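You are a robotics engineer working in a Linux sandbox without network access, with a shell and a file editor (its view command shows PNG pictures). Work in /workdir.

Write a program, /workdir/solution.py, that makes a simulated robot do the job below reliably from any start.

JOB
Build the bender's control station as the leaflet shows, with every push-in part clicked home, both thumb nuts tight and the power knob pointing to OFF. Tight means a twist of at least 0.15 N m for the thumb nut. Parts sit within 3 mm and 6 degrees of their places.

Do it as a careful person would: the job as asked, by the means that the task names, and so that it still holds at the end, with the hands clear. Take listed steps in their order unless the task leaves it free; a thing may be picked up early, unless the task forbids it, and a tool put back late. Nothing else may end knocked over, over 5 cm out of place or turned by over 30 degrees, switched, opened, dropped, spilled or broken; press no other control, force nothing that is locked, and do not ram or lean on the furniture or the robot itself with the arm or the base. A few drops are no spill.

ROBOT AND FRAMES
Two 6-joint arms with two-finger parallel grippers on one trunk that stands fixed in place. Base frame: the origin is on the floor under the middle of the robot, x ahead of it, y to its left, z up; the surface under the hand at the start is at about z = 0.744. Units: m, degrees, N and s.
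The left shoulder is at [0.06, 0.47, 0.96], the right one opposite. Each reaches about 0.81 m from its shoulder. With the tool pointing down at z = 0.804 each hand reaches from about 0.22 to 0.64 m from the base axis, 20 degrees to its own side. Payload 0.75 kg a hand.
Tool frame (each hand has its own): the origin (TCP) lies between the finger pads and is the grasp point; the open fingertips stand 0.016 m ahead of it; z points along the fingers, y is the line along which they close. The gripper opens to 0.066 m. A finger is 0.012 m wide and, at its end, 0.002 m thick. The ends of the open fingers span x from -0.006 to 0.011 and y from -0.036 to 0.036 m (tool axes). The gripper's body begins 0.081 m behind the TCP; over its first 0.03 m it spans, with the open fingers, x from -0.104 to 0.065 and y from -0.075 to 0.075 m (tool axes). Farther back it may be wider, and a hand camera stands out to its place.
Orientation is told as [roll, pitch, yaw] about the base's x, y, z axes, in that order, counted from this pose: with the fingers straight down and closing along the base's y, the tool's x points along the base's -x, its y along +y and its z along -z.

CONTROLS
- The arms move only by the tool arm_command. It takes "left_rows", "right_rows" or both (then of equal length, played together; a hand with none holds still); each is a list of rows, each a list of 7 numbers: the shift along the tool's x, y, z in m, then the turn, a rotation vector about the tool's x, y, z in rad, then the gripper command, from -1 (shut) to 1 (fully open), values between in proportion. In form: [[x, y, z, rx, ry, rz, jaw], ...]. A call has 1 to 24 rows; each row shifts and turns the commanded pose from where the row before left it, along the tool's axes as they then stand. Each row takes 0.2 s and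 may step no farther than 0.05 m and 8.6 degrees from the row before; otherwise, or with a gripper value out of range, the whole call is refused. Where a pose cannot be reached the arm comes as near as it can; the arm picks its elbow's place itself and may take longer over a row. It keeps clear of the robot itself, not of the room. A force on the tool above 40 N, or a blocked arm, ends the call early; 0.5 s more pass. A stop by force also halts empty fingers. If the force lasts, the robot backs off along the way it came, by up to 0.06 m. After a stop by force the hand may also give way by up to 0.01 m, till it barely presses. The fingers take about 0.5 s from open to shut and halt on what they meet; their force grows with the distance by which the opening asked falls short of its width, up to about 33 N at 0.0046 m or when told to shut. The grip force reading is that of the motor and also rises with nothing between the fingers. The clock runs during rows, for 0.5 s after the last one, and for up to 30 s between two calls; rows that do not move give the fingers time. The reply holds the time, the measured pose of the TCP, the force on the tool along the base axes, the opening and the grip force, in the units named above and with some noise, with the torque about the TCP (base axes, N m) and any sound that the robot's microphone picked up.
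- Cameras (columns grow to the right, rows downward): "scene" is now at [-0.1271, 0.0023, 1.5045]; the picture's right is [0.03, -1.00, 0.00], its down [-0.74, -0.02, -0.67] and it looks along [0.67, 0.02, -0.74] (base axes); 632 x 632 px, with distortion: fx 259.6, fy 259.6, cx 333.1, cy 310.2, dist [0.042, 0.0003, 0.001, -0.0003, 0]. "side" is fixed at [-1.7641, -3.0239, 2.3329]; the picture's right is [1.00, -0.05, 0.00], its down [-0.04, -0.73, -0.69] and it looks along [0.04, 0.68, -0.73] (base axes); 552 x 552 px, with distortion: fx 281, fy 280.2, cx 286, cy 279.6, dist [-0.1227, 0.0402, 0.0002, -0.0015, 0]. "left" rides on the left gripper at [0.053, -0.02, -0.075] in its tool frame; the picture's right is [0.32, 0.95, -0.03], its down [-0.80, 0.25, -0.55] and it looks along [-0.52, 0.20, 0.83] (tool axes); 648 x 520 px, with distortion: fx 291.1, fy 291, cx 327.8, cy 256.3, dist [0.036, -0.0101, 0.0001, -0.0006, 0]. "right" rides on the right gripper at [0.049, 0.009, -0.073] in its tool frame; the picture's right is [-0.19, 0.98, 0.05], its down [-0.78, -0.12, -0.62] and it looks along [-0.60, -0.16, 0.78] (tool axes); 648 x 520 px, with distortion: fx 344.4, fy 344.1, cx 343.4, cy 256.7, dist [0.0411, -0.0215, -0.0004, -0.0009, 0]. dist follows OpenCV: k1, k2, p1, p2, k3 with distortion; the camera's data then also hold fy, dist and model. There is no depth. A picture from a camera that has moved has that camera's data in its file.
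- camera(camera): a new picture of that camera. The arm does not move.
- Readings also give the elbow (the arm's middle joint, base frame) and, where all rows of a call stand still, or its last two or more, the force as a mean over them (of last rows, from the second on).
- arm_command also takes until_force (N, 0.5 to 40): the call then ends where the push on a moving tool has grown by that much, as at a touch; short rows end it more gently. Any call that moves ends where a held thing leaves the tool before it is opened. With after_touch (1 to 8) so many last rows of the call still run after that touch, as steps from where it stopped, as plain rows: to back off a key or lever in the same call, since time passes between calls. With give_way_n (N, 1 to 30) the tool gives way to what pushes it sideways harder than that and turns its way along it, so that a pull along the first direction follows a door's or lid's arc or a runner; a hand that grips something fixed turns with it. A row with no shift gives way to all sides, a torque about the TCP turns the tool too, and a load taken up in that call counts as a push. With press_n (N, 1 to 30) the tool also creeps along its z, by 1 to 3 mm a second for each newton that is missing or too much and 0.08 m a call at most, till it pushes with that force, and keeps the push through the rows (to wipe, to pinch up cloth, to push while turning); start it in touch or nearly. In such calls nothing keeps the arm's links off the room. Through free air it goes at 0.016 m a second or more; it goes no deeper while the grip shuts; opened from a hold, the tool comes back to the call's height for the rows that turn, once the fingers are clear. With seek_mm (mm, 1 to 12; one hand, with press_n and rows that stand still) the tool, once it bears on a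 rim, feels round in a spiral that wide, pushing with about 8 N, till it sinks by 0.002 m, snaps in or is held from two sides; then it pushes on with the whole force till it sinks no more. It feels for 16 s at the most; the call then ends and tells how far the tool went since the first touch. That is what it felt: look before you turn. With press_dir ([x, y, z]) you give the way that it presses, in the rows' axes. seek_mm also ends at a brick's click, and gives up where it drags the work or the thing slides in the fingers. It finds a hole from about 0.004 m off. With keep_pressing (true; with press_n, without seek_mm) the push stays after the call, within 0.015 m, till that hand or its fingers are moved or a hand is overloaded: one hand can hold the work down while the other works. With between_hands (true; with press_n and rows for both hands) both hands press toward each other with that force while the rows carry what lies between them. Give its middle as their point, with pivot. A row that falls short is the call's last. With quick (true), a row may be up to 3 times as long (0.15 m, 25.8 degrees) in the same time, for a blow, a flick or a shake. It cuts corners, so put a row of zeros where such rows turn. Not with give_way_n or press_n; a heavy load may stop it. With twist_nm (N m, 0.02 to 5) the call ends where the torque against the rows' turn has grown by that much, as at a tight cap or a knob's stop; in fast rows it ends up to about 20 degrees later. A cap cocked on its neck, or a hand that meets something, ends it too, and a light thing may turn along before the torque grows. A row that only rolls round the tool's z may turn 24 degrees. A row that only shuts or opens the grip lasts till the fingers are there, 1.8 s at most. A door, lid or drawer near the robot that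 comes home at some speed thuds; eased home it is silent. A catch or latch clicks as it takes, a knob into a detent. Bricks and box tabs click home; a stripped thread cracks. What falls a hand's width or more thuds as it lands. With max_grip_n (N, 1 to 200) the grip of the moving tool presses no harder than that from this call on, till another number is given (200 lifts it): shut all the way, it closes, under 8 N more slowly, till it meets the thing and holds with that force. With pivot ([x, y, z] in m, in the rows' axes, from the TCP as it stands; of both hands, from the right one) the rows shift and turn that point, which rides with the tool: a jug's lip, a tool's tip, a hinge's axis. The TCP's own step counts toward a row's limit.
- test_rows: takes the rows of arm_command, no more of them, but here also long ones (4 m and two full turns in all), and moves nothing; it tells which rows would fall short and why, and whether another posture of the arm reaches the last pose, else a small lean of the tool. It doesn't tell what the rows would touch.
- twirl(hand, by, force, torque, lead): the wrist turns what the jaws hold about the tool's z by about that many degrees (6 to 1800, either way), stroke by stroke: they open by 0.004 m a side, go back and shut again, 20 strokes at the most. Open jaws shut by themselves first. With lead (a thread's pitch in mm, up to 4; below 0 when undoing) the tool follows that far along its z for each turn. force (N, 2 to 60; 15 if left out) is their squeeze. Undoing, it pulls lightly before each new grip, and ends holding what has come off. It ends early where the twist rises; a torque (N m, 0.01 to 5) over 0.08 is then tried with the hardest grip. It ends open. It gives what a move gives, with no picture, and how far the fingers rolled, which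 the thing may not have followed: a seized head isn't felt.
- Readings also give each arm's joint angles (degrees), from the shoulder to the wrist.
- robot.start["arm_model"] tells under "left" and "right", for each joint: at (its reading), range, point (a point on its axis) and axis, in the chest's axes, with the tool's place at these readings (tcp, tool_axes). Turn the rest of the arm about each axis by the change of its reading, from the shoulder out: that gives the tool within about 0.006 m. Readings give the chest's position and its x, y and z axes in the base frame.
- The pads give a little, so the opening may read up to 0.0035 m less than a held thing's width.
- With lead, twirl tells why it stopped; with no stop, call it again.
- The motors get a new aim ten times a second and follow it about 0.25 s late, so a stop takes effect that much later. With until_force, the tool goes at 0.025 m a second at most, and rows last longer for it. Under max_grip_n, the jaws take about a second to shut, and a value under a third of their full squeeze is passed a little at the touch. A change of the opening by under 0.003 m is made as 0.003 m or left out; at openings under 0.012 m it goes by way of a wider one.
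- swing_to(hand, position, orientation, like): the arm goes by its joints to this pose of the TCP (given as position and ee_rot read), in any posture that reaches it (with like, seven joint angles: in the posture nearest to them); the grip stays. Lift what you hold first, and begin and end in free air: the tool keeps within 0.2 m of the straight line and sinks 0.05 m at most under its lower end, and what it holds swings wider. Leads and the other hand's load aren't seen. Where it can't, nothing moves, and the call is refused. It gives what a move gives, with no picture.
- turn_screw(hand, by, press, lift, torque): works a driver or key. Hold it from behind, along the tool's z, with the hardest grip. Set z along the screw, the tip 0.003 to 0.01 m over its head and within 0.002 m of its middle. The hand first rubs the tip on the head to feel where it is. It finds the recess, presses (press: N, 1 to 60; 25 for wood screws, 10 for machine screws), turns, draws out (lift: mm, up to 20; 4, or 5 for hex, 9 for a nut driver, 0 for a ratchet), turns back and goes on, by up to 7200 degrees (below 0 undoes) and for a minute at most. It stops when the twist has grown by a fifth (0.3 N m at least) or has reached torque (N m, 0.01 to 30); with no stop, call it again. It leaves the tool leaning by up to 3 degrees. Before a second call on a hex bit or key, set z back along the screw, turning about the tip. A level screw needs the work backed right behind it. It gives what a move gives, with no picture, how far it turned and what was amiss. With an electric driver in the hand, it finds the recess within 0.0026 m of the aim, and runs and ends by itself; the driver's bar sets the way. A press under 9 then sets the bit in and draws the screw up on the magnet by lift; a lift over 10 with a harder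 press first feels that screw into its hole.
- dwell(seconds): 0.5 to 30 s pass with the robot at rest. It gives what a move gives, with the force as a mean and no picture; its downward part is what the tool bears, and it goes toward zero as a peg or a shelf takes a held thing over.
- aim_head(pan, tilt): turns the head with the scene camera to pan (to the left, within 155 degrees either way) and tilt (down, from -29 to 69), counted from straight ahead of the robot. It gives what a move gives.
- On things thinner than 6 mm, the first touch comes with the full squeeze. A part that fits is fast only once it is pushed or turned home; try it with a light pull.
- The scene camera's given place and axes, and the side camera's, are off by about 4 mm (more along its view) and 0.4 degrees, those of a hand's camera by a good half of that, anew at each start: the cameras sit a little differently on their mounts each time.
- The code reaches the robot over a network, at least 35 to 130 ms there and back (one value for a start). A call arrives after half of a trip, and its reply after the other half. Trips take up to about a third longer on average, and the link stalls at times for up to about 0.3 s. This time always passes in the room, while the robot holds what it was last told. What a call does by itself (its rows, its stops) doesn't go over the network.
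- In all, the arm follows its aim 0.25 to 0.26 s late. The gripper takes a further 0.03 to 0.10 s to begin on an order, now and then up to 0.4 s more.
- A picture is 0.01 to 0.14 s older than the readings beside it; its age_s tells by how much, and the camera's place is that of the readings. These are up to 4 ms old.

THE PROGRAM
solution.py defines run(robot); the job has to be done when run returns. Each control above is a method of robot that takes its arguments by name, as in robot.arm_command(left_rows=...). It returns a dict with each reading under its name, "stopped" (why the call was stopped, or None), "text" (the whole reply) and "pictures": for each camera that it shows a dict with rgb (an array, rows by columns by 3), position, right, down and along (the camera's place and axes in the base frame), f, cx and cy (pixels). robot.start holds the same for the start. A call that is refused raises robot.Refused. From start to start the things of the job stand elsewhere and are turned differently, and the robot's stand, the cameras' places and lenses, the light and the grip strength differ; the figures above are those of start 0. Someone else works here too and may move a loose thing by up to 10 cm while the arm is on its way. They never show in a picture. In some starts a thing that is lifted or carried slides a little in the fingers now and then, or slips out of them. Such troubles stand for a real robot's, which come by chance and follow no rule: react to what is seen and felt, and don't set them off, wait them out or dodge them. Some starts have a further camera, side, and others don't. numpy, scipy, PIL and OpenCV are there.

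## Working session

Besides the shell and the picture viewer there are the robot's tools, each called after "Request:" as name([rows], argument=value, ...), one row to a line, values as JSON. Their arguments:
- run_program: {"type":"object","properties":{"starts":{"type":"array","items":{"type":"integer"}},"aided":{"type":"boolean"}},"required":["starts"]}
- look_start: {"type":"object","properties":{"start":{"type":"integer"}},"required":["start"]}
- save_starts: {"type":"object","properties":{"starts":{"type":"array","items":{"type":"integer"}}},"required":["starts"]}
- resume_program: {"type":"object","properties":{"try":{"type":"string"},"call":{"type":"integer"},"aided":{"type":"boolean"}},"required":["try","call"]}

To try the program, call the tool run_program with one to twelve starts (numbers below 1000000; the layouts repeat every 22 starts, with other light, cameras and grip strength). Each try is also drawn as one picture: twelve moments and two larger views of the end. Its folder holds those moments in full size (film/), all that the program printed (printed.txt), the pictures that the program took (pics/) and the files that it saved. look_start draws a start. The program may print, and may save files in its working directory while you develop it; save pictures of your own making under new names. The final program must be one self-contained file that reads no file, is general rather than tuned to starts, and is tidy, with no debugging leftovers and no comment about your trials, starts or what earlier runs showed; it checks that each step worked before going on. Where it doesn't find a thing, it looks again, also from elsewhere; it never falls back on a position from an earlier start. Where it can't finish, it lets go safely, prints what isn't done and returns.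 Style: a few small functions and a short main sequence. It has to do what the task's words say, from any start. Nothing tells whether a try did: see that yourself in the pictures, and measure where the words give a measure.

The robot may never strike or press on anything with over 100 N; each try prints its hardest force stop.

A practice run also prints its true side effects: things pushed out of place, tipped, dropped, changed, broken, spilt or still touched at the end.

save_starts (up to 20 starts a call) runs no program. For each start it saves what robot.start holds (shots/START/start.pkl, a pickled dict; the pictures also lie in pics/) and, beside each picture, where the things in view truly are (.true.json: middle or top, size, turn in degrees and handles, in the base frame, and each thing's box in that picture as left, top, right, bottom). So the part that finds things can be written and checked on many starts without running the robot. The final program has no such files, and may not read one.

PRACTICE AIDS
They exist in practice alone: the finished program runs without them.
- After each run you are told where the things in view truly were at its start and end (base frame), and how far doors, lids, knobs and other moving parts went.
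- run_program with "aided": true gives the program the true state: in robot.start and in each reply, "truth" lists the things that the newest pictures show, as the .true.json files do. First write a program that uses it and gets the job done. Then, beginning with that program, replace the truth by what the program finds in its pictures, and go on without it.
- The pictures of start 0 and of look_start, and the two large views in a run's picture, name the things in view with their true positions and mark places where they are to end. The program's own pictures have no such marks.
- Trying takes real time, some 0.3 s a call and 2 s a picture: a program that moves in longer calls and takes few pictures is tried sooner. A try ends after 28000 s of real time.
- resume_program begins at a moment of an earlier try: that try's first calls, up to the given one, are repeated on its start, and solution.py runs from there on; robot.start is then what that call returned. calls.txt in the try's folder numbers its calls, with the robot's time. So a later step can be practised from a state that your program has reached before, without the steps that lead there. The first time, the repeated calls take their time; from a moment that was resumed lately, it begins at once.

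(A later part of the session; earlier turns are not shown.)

```bash
cd /workdir/src; ls -la; cat mk.sh; cat p1_geo.py p2_shapes.py
```

```text
total 68
drwxr-xr-x  3 agent agent  4096 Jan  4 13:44 .
drwxr-xr-x 10 agent agent  4096 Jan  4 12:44 ..
-rw-r--r--  1 agent agent  1913 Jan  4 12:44 dbg.py
-rwxr-xr-x  1 agent agent   251 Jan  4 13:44 mk.sh
drwxr-xr-x  2 agent agent  4096 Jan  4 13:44 old
-rw-r--r--  1 agent agent  3970 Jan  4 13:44 p1_geo.py
-rw-r--r--  1 agent agent  7677 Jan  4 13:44 p2_shapes.py
-rw-r--r--  1 agent agent 10340 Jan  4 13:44 p3_vis.py
-rw-r--r--  1 agent agent  5418 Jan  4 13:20 p4_arm.py
-rw-r--r--  1 agent agent  2614 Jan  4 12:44 p5_cal.py
-rw-r--r--  1 agent agent  8675 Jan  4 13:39 x_common.py
#!/bin/bash
# ./mk.sh            -> tidy program;  ./mk.sh dbg.py [x.py] -> with logging
cd /workdir/src
if [ $# = 0 ]; then cat p?_*.py | grep -v '#D$' > ../solution.py; else cat p?_*.py "$@" > ../solution.py; fi
python3 -m py_compile ../solution.py
"""Builds the bender's control station with two soft arms and their hand cameras.

Lengths are in millimetres, angles in radians, poses are 4 x 4 matrices in the base frame.
"""
from functools import cached_property

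import cv2
import numpy as np
from scipy.spatial import ConvexHull
from scipy.spatial.transform import Rotation

# ---------------------------------------------------------------- geometry

DEG = np.pi / 180
X, Y, Z = 0, 1, 2
inv, norm = np.linalg.inv, np.linalg.norm


class Failed(Exception):
    """A step did not work."""


def pose(rot=np.eye(3), at=(0, 0, 0)):
    out = np.zeros(np.broadcast_shapes(np.shape(rot)[:-2], np.shape(at)[:-1]) + (4, 4))
    out[..., :3, :3], out[..., :3, 3], out[..., 3, 3] = rot, at, 1
    return out


def shift(x=0, y=0, z=0):
    return pose(at=np.stack(np.broadcast_arrays(x, y, z), -1))


def turn(axis, angle):
    out = np.tile(np.eye(4), np.shape(angle) + (1, 1))
    i, j = (axis + 1) % 3, (axis + 2) % 3
    out[..., i, i] = out[..., j, j] = np.cos(angle)
    out[..., j, i], out[..., i, j] = np.sin(angle), -np.sin(angle)
    return out


def apply(T, points):
    return np.asarray(points, float) @ np.swapaxes(T[..., :3, :3], -1, -2) + (T[..., None, :3, 3] if T.ndim > 2 else T[:3, 3])


def twist(T):
    return np.concatenate([T[..., :3, 3], Rotation.from_matrix(T[..., :3, :3]).as_rotvec()], -1)


def nudge(v):
    return pose(Rotation.from_rotvec(v[..., 3:]).as_matrix(), v[..., :3])


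def blend(a, b, share):
    """Poses on the straight way from a to b."""
    return a @ nudge(np.multiply.outer(share, twist(inv(a) @ b)))


def flat(x, y, z, yaw):
    return shift(x, y, z) @ turn(Z, yaw)


def yaw_of(T):
    return np.arctan2(T[..., 1, 0], T[..., 0, 0])


def wrap(angle):
    return (angle + np.pi) % (2 * np.pi) - np.pi


def tilt_of(T):
    return np.arccos(np.clip(T[..., 2, 2], -1, 1))


def unit(v):
    return v / (norm(v, axis=-1, keepdims=True) + 1e-12)


# ---------------------------------------------------------------- kinematics

DOWN = pose(np.diag([-1.0, 1, -1]))
HANDED = {"left": -1, "right": 1}
SHOULDER = {"left": np.array([60, 470, 960.1]), "right": np.array([60, -470, 960.1])}
UPPER, CRANK, FOREARM, HAND = np.hypot(300, 60), np.arctan2(60, 300), 299.6, 199.5
JOINT_LOW = np.array([-100, -70, 24, -100, 14, -172]) * DEG
JOINT_HIGH = np.array([100, 66, 160, 100, 121, 172]) * DEG


def forward(side, q):
    g, q = HANDED[side], np.moveaxis(q, -1, 0)
    elbow = pose(at=SHOULDER[side]) @ turn(Z, g * q[0]) @ turn(Y, q[1]) @ shift(60, 0, 300)
    wrist = elbow @ turn(Y, q[2] - np.pi / 2) @ shift(FOREARM)
    return wrist @ turn(X, g * q[3]) @ turn(Y, q[4]) @ turn(X, g * q[5]) @ turn(Y, np.pi / 2) @ shift(z=HAND)


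def inverse(side, T):
    g, w = HANDED[side], T[..., :3, 3] - HAND * T[..., :3, 2] - SHOULDER[side]
    bearing, d = np.arctan2(w[..., 1], w[..., 0]), norm(w, axis=-1)
    lift = np.arccos(np.clip((UPPER**2 + d * d - FOREARM**2) / (2 * UPPER * d), -1, 1))
    shoulder = np.arccos(w[..., 2] / d) - lift - CRANK
    elbow = np.arccos(np.clip((d * d - UPPER**2 - FOREARM**2) / (2 * UPPER * FOREARM), -1, 1)) + CRANK
    M = turn(Y, np.pi / 2 - shoulder - elbow) @ turn(Z, -bearing) @ T @ turn(Y, -np.pi / 2)
    return np.stack([g * bearing, shoulder, elbow, g * np.arctan2(M[..., 1, 0], -M[..., 2, 0]),
                     np.arccos(np.clip(M[..., 0, 0], -1, 1)), g * np.arctan2(M[..., 0, 1], M[..., 0, 2])], -1)


def slack(q):
    """How far the joints are inside their working ranges."""
    return np.minimum(q - JOINT_LOW, JOINT_HIGH - q).min(-1)


def jacobian(side, q, point=(0, 0, 0)):
    T = forward(side, q + np.r_[np.zeros((1, 6)), 1e-5 * np.eye(6)]) @ pose(at=point)
    return np.c_[T[1:, :3, 3] - T[0, :3, 3], twist(T[1:] @ inv(T[0]))[:, 3:]].T / 1e-5


def leaning(at, bearing, lean, spin=0):
    """A tool pose whose fingers lean toward the bearing."""
    return pose(at=at) @ turn(Z, bearing) @ turn(Y, -lean) @ DOWN @ turn(Z, spin)


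# ---------------------------------------------------------------- shapes


def rect(width, depth, z, x=0, y=0):
    return np.array([(1, 1, 0), (-1, 1, 0), (-1, -1, 0), (1, -1, 0)]) * [width / 2, depth / 2, 0] + [x, y, z]


def ring(diameter, z, x=0, y=0, n=32):
    a = np.arange(n) * 2 * np.pi / n
    return np.c_[np.cos(a), np.sin(a), 0 * a] * diameter / 2 + [x, y, z]


def box(width, depth, low, high, x=0, y=0):
    return np.r_[rect(width, depth, low, x, y), rect(width, depth, high, x, y)]


def rod(diameter, low, high, x=0, y=0):
    return np.r_[ring(diameter, low, x, y), ring(diameter, high, x, y)]


class Shape:
    """Convex solids and flat marks, with points along the edges that a camera can see."""

    def __init__(self, solids, marks=(), step=2.0):
        self.solids, self.corners, self.planes, edges = solids, np.vstack(solids), [], []
        for solid in solids:
            hull = ConvexHull(solid)
            self.planes.append(np.unique(hull.equations.round(6), axis=0))
            for (face, k), other in np.ndenumerate(hull.neighbors):
                n1, n2 = hull.equations[[face, other], :3]
                if face < other and n1 @ n2 < 0.99999:
                    edges.append((*solid[np.delete(hull.simplices[face], k)], n1, n2, n1 @ n2 < 0.5))
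        for mark in marks:
            edges += [(a, b, (0, 0, 1), (0, 0, 1), True) for a, b in zip(mark, np.roll(mark, 1, 0))]
        rows = []
        for a, b, n1, n2, sharp in edges:
            n = int(np.clip(round(norm(b - a) / step), 1, 60))
            rows += [(*(a + (b - a) * (k + 0.5) / n), *(unit(b - a) * min(norm(b - a) / n, step)), *n1, *n2, sharp)
                     for k in range(n)]
        self.points, self.runs, self.n1, self.n2, sharp = np.split(np.array(rows), [3, 6, 9, 12], 1)
        self.sharp, self.middle = sharp[:, 0] > 0, (self.corners.min(0) + self.corners.max(0)) / 2

    def hides(self, eye, points, margin=-0.05):
        hidden = np.zeros(len(points), bool)
        for planes in self.planes:
            rate = (points - eye) @ planes[:, :3].T + 1e-9
            cut = (margin - planes[:, :3] @ eye - planes[:, 3]) / rate
            hidden |= np.where(rate < 0, cut, 0).max(1, initial=0) < np.where(rate > 0, cut, 1).min(1, initial=1)
        return hidden

    def visible(self, eye, most):
        front1, front2 = (((eye - self.points) * n).sum(1) > 0 for n in (self.n1, self.n2))
        index = np.flatnonzero((front1 != front2) | (self.sharp & front1))
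        index = index[::len(index) // most + 1]
        return index[~self.hides(eye, self.points[index])]


STUDS = [(-100, 32), (100, 32)]
SOCKETS = ([(x, 31, 27.9, 31.9, 18.8, 18.8) for x in (-60, -18)] + [(x, 31, 14.8, 33.8, 8.7, 23.6) for x in (19, 45, 71)]
           + [(x, -26, 22, 30, 12.7, 18.8) for x in (-22.5, 22.5, 67.5)])
COLLARS = [(x, -22) for x in (-22.5, 22.5, 67.5)]
BASE = Shape([box(240, 120, 0, 4), np.r_[box(232.8, 112.8, 4, 9.2), rect(229, 109, 11)], box(29.2, 29.2, 11, 38.1, -67.5, -24)]
             + [box(w, d, 11, 17.9, x, y) for x, y, w, d, _, _ in SOCKETS]
             + [rod(d, low, high, *at) for at in STUDS for d, low, high in ((11.8, 11, 62.2), (5, 62.2, 73))],
             [rect(w, d, 17.9, x, y) for x, y, _, _, w, d in SOCKETS])
COVER = Shape([box(240, 120, 0, 60), box(23.7, 23.7, 60, 70.7, -67.5, -22), rod(30.1, 60, 62.2, 0, 34), rod(16.8, 62.2, 66.9, 0, 34)]
              + [rod(28.5, 60, 70.8, *at) for at in COLLARS],
              [rect(169.7, 39.8, 60, 0, 35.9), rect(8.7, 14.6, 70.7, -67.5, -22), ring(10.5, 66.9, 0, 34)]
              + [ring(6.7, 60, *at, n=16) for at in STUDS] + [ring(20.6, 70.8, *at) for at in COLLARS])
LEAFLET = Shape([apply(turn(X, 58 * DEG), box(406, 292, -2, 0, 0, 146))], step=5)
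FINGER_EDGES = np.array([[(16.03, 17.75, -20.11), (9.1, 2.6, 14.3)], [(7.9, -0.4, 15.3), (1.6, -0.43, 15.3)],
                         [(-1.6, -0.13, 12.2), (-14.58, 3.46, -23.72)]])
FINGER = np.array([(9, -0.4, 15.6), (-0.5, -0.4, 15.6), (9, 2, 15.8), (-0.5, 2, 15.8),
                   (22, 6, -50), (22, 31, -50), (-28, 7, -60), (-28, 35, -60)])


def on_fingers(points, opening):
    """Points of one finger, on each of the two."""
    return np.stack([(points + [0, opening / 2, 0]) * [1, side, 1] for side in (1, -1)])


RELAY = Shape([box(18, 18, 0, 8), box(27, 22, 8, 11.6), box(26.7, 21.7, 11.6, 42.8)], step=1.5)
FUSE = Shape([box(8, 23, 0, 8), box(12.7, 27.6, 8, 31.7)], step=1.5)
BLOCK = Shape([box(12, 18, 0, 8), box(15.6, 27.5, 8, 32.4), box(5.7, 7.6, 32.4, 38)], step=1.5)
CAP = Shape([rod(17.2, 0, 11.5), np.r_[rod(22.9, 11.5, 20.2), ring(20.5, 22.5)]], [ring(20.5, 22.5)], step=1.5)
STOP = Shape([rod(17.2, 0, 11.5), rod(24, 11.5, 17), np.r_[rod(34.9, 17, 26.6), ring(22.5, 32)]], step=1.5)
LENS = Shape([np.r_[rod(26, 0, 18.8), ring(20.4, 24)]], [ring(20.4, 24)], step=1.5)
BULB = Shape([rod(9.8, 0, 9), np.r_[rod(12.5, 9, 17.5), ring(8.2, 21)]], [ring(8.2, 21)], step=1.5)
POINTER = np.array([(x, y, z) for x, y in ((5.9, -16), (-5.9, -16), (-5.9, 9), (0, 18.8), (5.9, 9)) for z in (16.5, 30)])
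KNOB = Shape([box(8, 14, 0, 11.5), rod(27.9, 11.5, 16.5), POINTER], [rect(2.9, 14.8, 30, 0, 10.1)], step=1.5)
NUT = Shape([rod(14, 0, 4.8), rod(23.9, 4.8, 16.5)], [ring(6.2, 16.5, n=16)], step=1.5)


class Kind:
    """A kind of thing: how it looks, where it is gripped and where it goes."""

    def __init__(self, name, shape, hue, turns=1, grip=0, seats=(), rim=0):
        self.name, self.shape, self.hue, self.turns, self.grip, self.seats, self.rim = name, shape, hue, turns, grip, seats, rim

    @cached_property
    def rests(self):
        """The ways in which it can lie, upright first."""
        weights = [ConvexHull(solid).volume for solid in self.shape.solids]
        corners = self.shape.corners - np.average([solid.mean(0) for solid in self.shape.solids], 0, weights)
        rests = [np.eye(4), turn(X, np.pi)]
        for quarter in range(max(4 // self.turns, 1)):
            rolled = turn(X, np.arange(40, 141) * DEG) @ turn(Z, quarter * np.pi / 2)
            height = -apply(rolled, corners)[..., 2].min(1)
            rests += list(rolled[1:-1][(height[1:-1] < height[:-2]) & (height[1:-1] < height[2:])])
        return rests

    def lying(self, rest, yaw, at, scale):
        """Its pose when it rests on the level of at, with its middle over that point."""
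        turned = turn(Z, yaw) @ rest
        x, y, _ = apply(turned, self.shape.middle * scale)
        return pose(at=at) @ shift(-x, -y, -apply(turned, self.shape.corners * scale)[:, 2].min()) @ turned


ROUND = 24
BASE_KIND, COVER_KIND, LEAFLET_KIND = Kind("base", BASE, "grey"), Kind("cover", COVER, "white"), Kind("leaflet", LEAFLET, "white")
NUT_KIND = Kind("thumb nut", NUT, "warm", ROUND, 10, [(*at, 60) for at in STUDS], 8)
INNER = [Kind("relay", RELAY, "warm", 2, 30, [(x, 31, 10) for x in (-60, -18)], 8),
         Kind("fuse carrier", FUSE, "white", 2, 23, [(x, 31, 10) for x in (19, 45, 71)], 8),
         Kind("green contact block", BLOCK, "green", 2, 23, [(x, -26, 10) for x in (-22.5, 22.5)], 8),
         Kind("red contact block", BLOCK, "warm", 2, 23, [(67.5, -26, 10)], 8)]
OUTER = [Kind("pilot bulb", BULB, "white", ROUND, 15.5, [(0, 34, 60)], 7),
         Kind("lamp lens", LENS, "warm", ROUND, 13, [(0, 34, 62.2)], 4.8),
         Kind("power knob", KNOB, "dark", 1, 24.5, [(-67.5, -22, 59.3)], 11.5),
         Kind("green button cap", CAP, "green", ROUND, 19.5, [(-22.5, -22, 59.3)], 11.5),
         Kind("black button cap", CAP, "dark", ROUND, 19.5, [(22.5, -22, 59.3)], 11.5),
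         Kind("stop button cap", STOP, "warm", ROUND, 23, [(67.5, -22, 59.3)], 11.5)]
PARTS = INNER + [NUT_KIND] + OUTER
```

```bash
cd /workdir/src; cat p3_vis.py p4_arm.py
```

```text
# ---------------------------------------------------------------- fitting shapes to pictures

PAD = 80


class View:
    """One picture, with its camera's place."""

    def __init__(self, picture):
        self.rgb, self.lens = picture["rgb"], np.array(picture["dist"], float)
        self.focal, self.centre = np.array([picture["f"], picture["fy"]]), np.array([picture["cx"], picture["cy"]])
        axes = Rotation.from_matrix(np.transpose([picture["right"], picture["down"], picture["along"]]))
        self.told = self.camera = pose(axes.as_matrix(), np.multiply(picture["position"], 1000))
        self.image = cv2.GaussianBlur(np.sqrt(self.rgb.astype(np.float32) + 10) * 22, (0, 0), 0.7)
        self.clear = np.zeros(self.rgb.shape[:2], np.uint8)
        self.clear[3:-3, 3:-3] = 1

    def project(self, points):
        p = apply(inv(self.camera), points)
        x, y = (p[..., k] / np.maximum(p[..., 2], 5) for k in (0, 1))
        k1, k2, p1, p2, _ = self.lens
        r2 = np.minimum(x * x + y * y, 2.2)
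        radial = 1 + k1 * r2 + k2 * r2 * r2
        return np.stack([x * radial + 2 * p1 * x * y + p2 * (r2 + 2 * x * x),
                         y * radial + 2 * p2 * x * y + p1 * (r2 + 2 * y * y)], -1) * self.focal + self.centre

    def rays(self, pixels):
        matrix = np.array([[self.focal[0], 0, self.centre[0]], [0, self.focal[1], self.centre[1]], [0, 0, 1]])
        xy = cv2.undistortPoints(np.array(pixels, float).reshape(-1, 1, 2), matrix, self.lens)[:, 0]
        return unit(np.c_[xy, np.ones(len(xy))]) @ self.camera[:3, :3].T

    def cast(self, pixels, z):
        """Where the pixels' rays meet the height z."""
        rays = self.rays(pixels)
        return self.camera[:3, 3] + rays * (z - self.camera[2, 3]) / np.minimum(rays[:, 2:], -1e-3)

    def paint(self, mask, solids, value=1, rim=0):
        for solid in solids:
            outline = cv2.convexHull((self.project(solid).clip(-9e3, 9e3) * 16).astype(np.int32))
            cv2.fillConvexPoly(mask, outline, value, shift=4)
            if rim:
                cv2.polylines(mask, [outline], True, value, 2 * rim, shift=4)
        return mask

    def shows(self, pixels):
        x, y = np.moveaxis(pixels.round().clip(0, np.subtract(self.clear.shape[::-1], 1)).astype(int), -1, 0)
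        return self.clear[y, x] > 0

    def edges(self, shape, T, scale, most=2000):
        """The visible edge points, their pixels, their normals in the picture and their weights."""
        index = shape.visible((inv(T) @ self.camera)[:3, 3] / scale, most)
        index = index[self.shows(self.project(apply(T, shape.points[index] * scale)))]
        points = shape.points[index] * scale
        pixels = self.project(apply(T, points))
        run = self.project(apply(T, points + shape.runs[index] * 0.1)) - pixels
        return points, pixels, unit(run)[:, ::-1] * [-1, 1], np.minimum(norm(run, axis=1) * 10 / 3, 1)

    def profiles(self, pixels, normals, reach):
        """Offsets along the normals, and how the picture changes there."""
        steps, total = np.arange(-reach - 1, reach + 1.1, 0.5), 0
        for aside in (-1, 0, 1):
            at = ((pixels + aside * normals[:, ::-1] * [1, -1])[:, None] + steps[:, None] * normals[:, None]).astype(np.float32)
            total = total + cv2.remap(self.image, at, None, cv2.INTER_CUBIC, borderMode=cv2.BORDER_REPLICATE) / 3
        return steps[1:-1], total[:, 2:] - total[:, :-2]

    def outline(self, shape, T, scale):
        """A window of the picture, and in it the masks of the shape and of a band round it."""
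        solids = [apply(T, solid * scale) for solid in shape.solids]
        pixels = self.project(np.vstack(solids))
        (x0, y0), (x1, y1) = np.clip([pixels.min(0) - 6, pixels.max(0) + 7], 0, self.clear.shape[::-1]).astype(int)
        window = np.s_[min(y0, y1 - 1) if y1 else 0:max(y1, 1), min(x0, x1 - 1) if x1 else 0:max(x1, 1)]
        inside = self.paint(np.zeros_like(self.clear), solids)[window]
        band = cv2.dilate(inside, np.ones((9, 9))) - inside
        return window, inside * self.clear[window], band * self.clear[window]

    def contrast(self, kind, T, scale):
        """How much more of the kind's hue there is in its outline than round it."""
        window, inside, band = self.outline(kind.shape, T, scale)
        return (self.hues[kind.hue][window] * (inside / (inside.sum() + 1) - band / (band.sum() + 1))).sum()

    @cached_property
    def edge_maps(self):
        """How strong the edges are, for eight directions."""
        gx, gy = cv2.Sobel(self.image, -1, 1, 0) / 8, cv2.Sobel(self.image, -1, 0, 1) / 8
        xx, xy, yy = (gx * gx).sum(2), (gx * gy).sum(2), (gy * gy).sum(2)
        strength = (xx + yy) / (xx + yy + 36 + cv2.GaussianBlur(xx + yy, (0, 0), 2))
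        angle = np.arctan2(2 * xy, xx - yy) / 2
        return [np.pad(cv2.GaussianBlur(strength * (np.cos(angle - k * np.pi / 8) ** 6 - 0.15), (0, 0), 1.2) * self.clear, PAD)
                for k in range(8)]

    @cached_property
    def hues(self):
        """For each hue, how far each pixel has it; the table's colour is the yardstick."""
        level = 2 * np.log(self.image)
        small = cv2.resize(level, None, fx=1 / 8, fy=1 / 8, interpolation=cv2.INTER_AREA)
        tint = small - small.mean(2, keepdims=True)
        blue = tint[..., 2] - tint[..., 0]
        usual = np.median(small[blue >= min(0.22, blue.max())], 0)
        table = np.float32(norm(tint - usual + usual.mean(), axis=2) < 0.1) * (small[..., 2] > usual[2] - 0.7)
        ground = (cv2.GaussianBlur(small * table[..., None], (0, 0), 5) + 1e-3 * usual) / (cv2.GaussianBlur(table, (0, 0), 5) + 1e-3)[..., None]
        red, green, blue = np.moveaxis(level - cv2.resize(ground, level.shape[1::-1]), 2, 0)
        greenish = ramp(green - np.maximum(red, blue), 0.12, 0.3)
        warm = ramp(red - blue, 0.85, 1.1) * (1 - greenish)
        plain = (1 - greenish) * (1 - warm)
        dark, untinted = ramp(-blue, 0.6, 1) * plain, ramp(red - blue, 0.1, 0.25) * plain
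        return {"green": greenish, "warm": warm, "dark": dark * ramp(red - blue, 0, 0.2), "grey": untinted,
                "white": untinted * ramp(red, 0, 0.35)}


def ramp(value, low, high):
    return np.clip((value - low) / (high - low), 0, 1)


def nearest_peaks(steps, slope, blur):
    """For each profile the offset of the likeliest edge, and a weight from 0 to 1."""
    a, b, c = slope[:, :-2], slope[:, 1:-1], slope[:, 2:]
    offset = steps[1:-1] + 0.25 * np.clip((a - c) / (a - 2 * b + c - 1e-6), -1, 1)
    weight = ((b > a) & (b >= c)) * b * b / (b * b + 100) * np.exp(-0.5 * (offset / blur) ** 2)
    best = np.arange(len(b)), weight.argmax(1)
    return offset[best], weight[best]


def refine(view, shape, T, scale, blurs=(3, 3, 2, 2, 1.5, 1.5, 1, 1, 1), doubt=(20, 20, 20, 0.1, 0.1, 0.1)):
    """Pulls the shape's edges onto the picture's: the pose, the share of edges found, and its information."""
    first, hold = T, np.diag(np.power(doubt, -2.0))
    for blur in blurs:
        points, pixels, normals, length = view.edges(shape, T, scale)
        if len(points) < 12:
            return first, 0, hold
        steps, slope = view.profiles(pixels, normals, int(2.5 * blur + 1))
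        offset, found = nearest_peaks(steps, norm(slope, axis=2), blur)
        J = ((view.project(apply(T @ nudge(np.eye(6) * 1e-4), points)) - pixels) * normals).sum(2) / 1e-4
        weighted = J * found * length / blur**2
        information = weighted @ J.T + hold
        T = T @ nudge(np.linalg.solve(information, weighted @ offset + hold @ twist(inv(T) @ first)))
    return T, found @ length / length.sum(), information


def slide(view, kind, poses, scale, reach, level=True):
    """Slides each pose's outline over the picture, on its level or round the camera; gives the best spots, best first."""
    hue, size, results = np.pad(view.hues[kind.hue], PAD), 2 * reach + 1, []
    for T in poses:
        _, pixels, normals, length = view.edges(kind.shape, T, scale, 200)
        if len(pixels) < 12:
            continue
        (rows, columns), inside, band = view.outline(kind.shape, T, scale)
        around = hue[rows.start + PAD - reach:rows.stop + PAD + reach, columns.start + PAD - reach:columns.stop + PAD + reach]
        votes = 0.3 * cv2.matchTemplate(around, np.float32(inside / (inside.sum() + 1) - band / (band.sum() + 1)), cv2.TM_CCORR)
        bins = np.round(np.arctan2(normals[:, 1], normals[:, 0]) * 8 / np.pi).astype(int) % 8
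        for (x, y), k, weight in zip((pixels.round().astype(int) + PAD - reach).tolist(), bins, (length / length.sum()).tolist()):
            votes += weight * view.edge_maps[k][y:y + size, x:x + size]
        middle, eye = apply(T, kind.shape.middle * scale), view.camera[:3, 3]
        move = np.array(np.unravel_index(votes.argmax(), votes.shape))[::-1] - reach
        ray = view.rays(view.project(middle) + move)[0]
        distance = (middle[2] - eye[2]) / min(ray[2], -1e-3) if level else norm(middle - eye)
        results.append((votes.max(), pose(at=eye + ray * distance - middle) @ T))
    return [T for _, T in sorted(results, key=lambda r: -r[0])]


def finger_offset(view, tool, opening):
    """How far the camera sits from its told place on the hand, from where it sees the fingers."""
    share = np.linspace(0, 1, 14)[:, None, None]
    points, ahead = (on_fingers(FINGER_EDGES[:, 0] * (1 - s) + FINGER_EDGES[:, 1] * s, opening).reshape(-1, 3)
                     for s in (share, share + 1e-3))
    outward, offset = np.repeat([[-1, 1], [1, -1]], len(points) // 2, 0), np.zeros(3)
    for reach in (36, 30, 20, 12, 8, 5, 3, 3):
        pixels = view.project(apply(tool, points - offset))
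        normals = unit(view.project(apply(tool, ahead - offset)) - pixels)[:, ::-1] * outward
        steps, slope = view.profiles(pixels, normals, reach)
        miss, weight = nearest_peaks(steps, slope.mean(2).clip(0) / 5, reach)
        J = ((view.project(apply(tool, points - offset - 0.01 * np.eye(3)[:, None])) - pixels) * normals).sum(2) / 0.01
        step = np.zeros(3)
        for _ in range(5):
            weighted = J * weight * view.shows(pixels) / (1 + ((miss - step @ J) * 6 / reach) ** 2)
            step = np.linalg.solve(weighted @ J.T + np.eye(3) / 6, weighted @ miss - offset / 6)
        offset += step
    return offset


# ---------------------------------------------------------------- arms

WIDE = 66
STIFFNESS = np.array([2.0, 3.7, 4.0, 2.0, 2.3, 1.0]) * 1000 / DEG


def friction_lead(q, way):
    """How far the motors' aim has to be ahead of joints that are to move the given ways."""
    load = np.sin(q[1] + CRANK)
    middle = np.array([0, -0.7 - 1.1 * load, -0.45, 0, 0, 0])
    return (middle + way * np.array([0.08, 0.7 + 0.45 * abs(load), 0.3, 0.12, 0.22, 0.15])) * DEG


def true_tool(side, errors, q):
    """The tool's pose for joint readings q, given the joints' offsets and the shoulder's."""
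    return pose(at=SHOULDER[side]) @ nudge(errors[6:12]) @ pose(at=-SHOULDER[side]) @ forward(side, q + errors[:6])


class Arm:
    """One arm, moved in true coordinates, with its joints' friction allowed for."""

    def __init__(self, robot, side):
        self.robot, self.side, self.errors = robot, side, np.zeros(18)
        self.jaw, self.heard = WIDE, ""
        self.read(robot.start)
        self.aim, self.goal = self.q - np.array([0, 0.9, 0.3, 0, 0, 0]) * DEG, self.q
        self.way, self.trim = np.zeros(6), np.zeros(6)
        view = View(robot.start["pictures"][side])
        self.told_mount = inv(self.tool) @ view.told
        self.mount = pose(at=finger_offset(view, self.tool, self.opening)) @ self.told_mount

    def read(self, reply):
        side = self.side
        rot = Rotation.from_euler("xyz", reply[side + "_ee_rot"], degrees=True).as_matrix()
        self.q = inverse(side, pose(rot, np.multiply(reply[side + "_position"], 1000)) @ DOWN)
        self.opening = reply[side + "_width"] * 1000
        self.force = np.array(reply.get(side + "_mean force", reply[side + "_wrist_force"]))
        self.heard += reply["text"]

    @property
    def tool(self):
        return true_tool(self.side, self.errors, self.q)

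    def joints(self, T):
        seat = pose(at=SHOULDER[self.side])
        return inverse(self.side, seat @ inv(nudge(self.errors[6:12])) @ inv(seat) @ T) - self.errors[:6]

    def bearing(self, at):
        return np.arctan2(at[1] - SHOULDER[self.side][1], at[0] - SHOULDER[self.side][0])

    def look(self):
        view = View(self.robot.camera(camera=self.side)["pictures"][self.side])
        view.arm, view.q = self, inverse(self.side, view.told @ inv(self.told_mount))
        view.tool = true_tool(self.side, self.errors, view.q)
        view.camera = view.tool @ nudge(self.errors[12:]) @ self.mount
        view.paint(view.clear, apply(view.tool, on_fingers(FINGER, self.opening)), 0, rim=4)
        return view

    def send(self, aims, rest=0, **options):
        """Plays the motors' aims as rows; tells whether all were played."""
        rows = []
        for aim in aims:
            step = twist(inv(forward(self.side, self.aim)) @ forward(self.side, aim))
            count = int(max(norm(step[:3]) / 46, norm(step[3:]) / (8 * DEG if norm(step[:5]) > 1e-9 else 23 * DEG))) + 1
            poses = forward(self.side, np.linspace(self.aim, aim, count + 1))
            rows += list(twist(inv(poses[:-1]) @ poses[1:]) / [1000, 1000, 1000, 1, 1, 1])
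            self.aim = aim
        rows = [[*map(float, row.round(9)), float(2 * self.jaw / WIDE - 1)] for row in rows + [np.zeros(6)] * rest]
        for first in range(0, len(rows), 24):
            reply = self.robot.arm_command(**{self.side + "_rows": rows[first:first + 24]}, **options)
            self.read(reply)
            if reply["stopped"]:
                self.aim, self.goal, self.trim = self.q, self.q, np.zeros(6)
                return False
        return True

    def follow(self, path, touching=False, **options):
        """Takes the joints along the path, and learns from how far they end off it."""
        aims, edge = [], self.goal
        for q in path:
            moving = abs(q - edge) > np.where((q - edge) * self.way > 0, 0, 0.3 * DEG)
            self.way, edge = np.where(moving, np.sign(q - edge), self.way), np.where(moving, q, edge)
            aims.append(q + friction_lead(q, self.way) + self.trim)
        self.goal = path[-1]
        done = self.send(aims, **options)
        if done and not touching:
            self.trim = self.trim + 0.5 * (self.goal - self.q).clip(-DEG, DEG)
        return done

    def line(self, T, pace=20, **options):
        """Moves the tool straight to T, by at most about pace in a row."""
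        start = true_tool(self.side, self.errors, self.goal)
        step = twist(inv(start) @ T)
        count = int(1.5 * max(norm(step[:3]), norm(step[3:]) * 330) / pace) + 1
        return self.follow(self.joints(blend(start, T, eased(count))), **options)

    def swing(self, T, pace=45):
        """Moves the joints evenly to T, with the tool's height changing evenly too."""
        goal = self.joints(T)
        count = int(1.5 * max(norm(T[:3, 3] - self.tool[:3, 3]), abs(goal - self.q).max() * 330) / pace) + 2
        share = eased(count)
        poses = true_tool(self.side, self.errors, self.q + np.outer(share, goal - self.q))
        poses[:, 2, 3] = self.tool[2, 3] + share * (T[2, 3] - self.tool[2, 3])
        if not self.follow(self.joints(poses)):
            raise Failed(f"the {self.side} arm met something")

    def grip(self, opening, **options):
        self.jaw = np.clip(opening, 0, WIDE)
        self.send([], rest=1, **options)


def eased(count):
    return (1 - np.cos(np.arange(1, count + 1) * np.pi / count)) / 2
```

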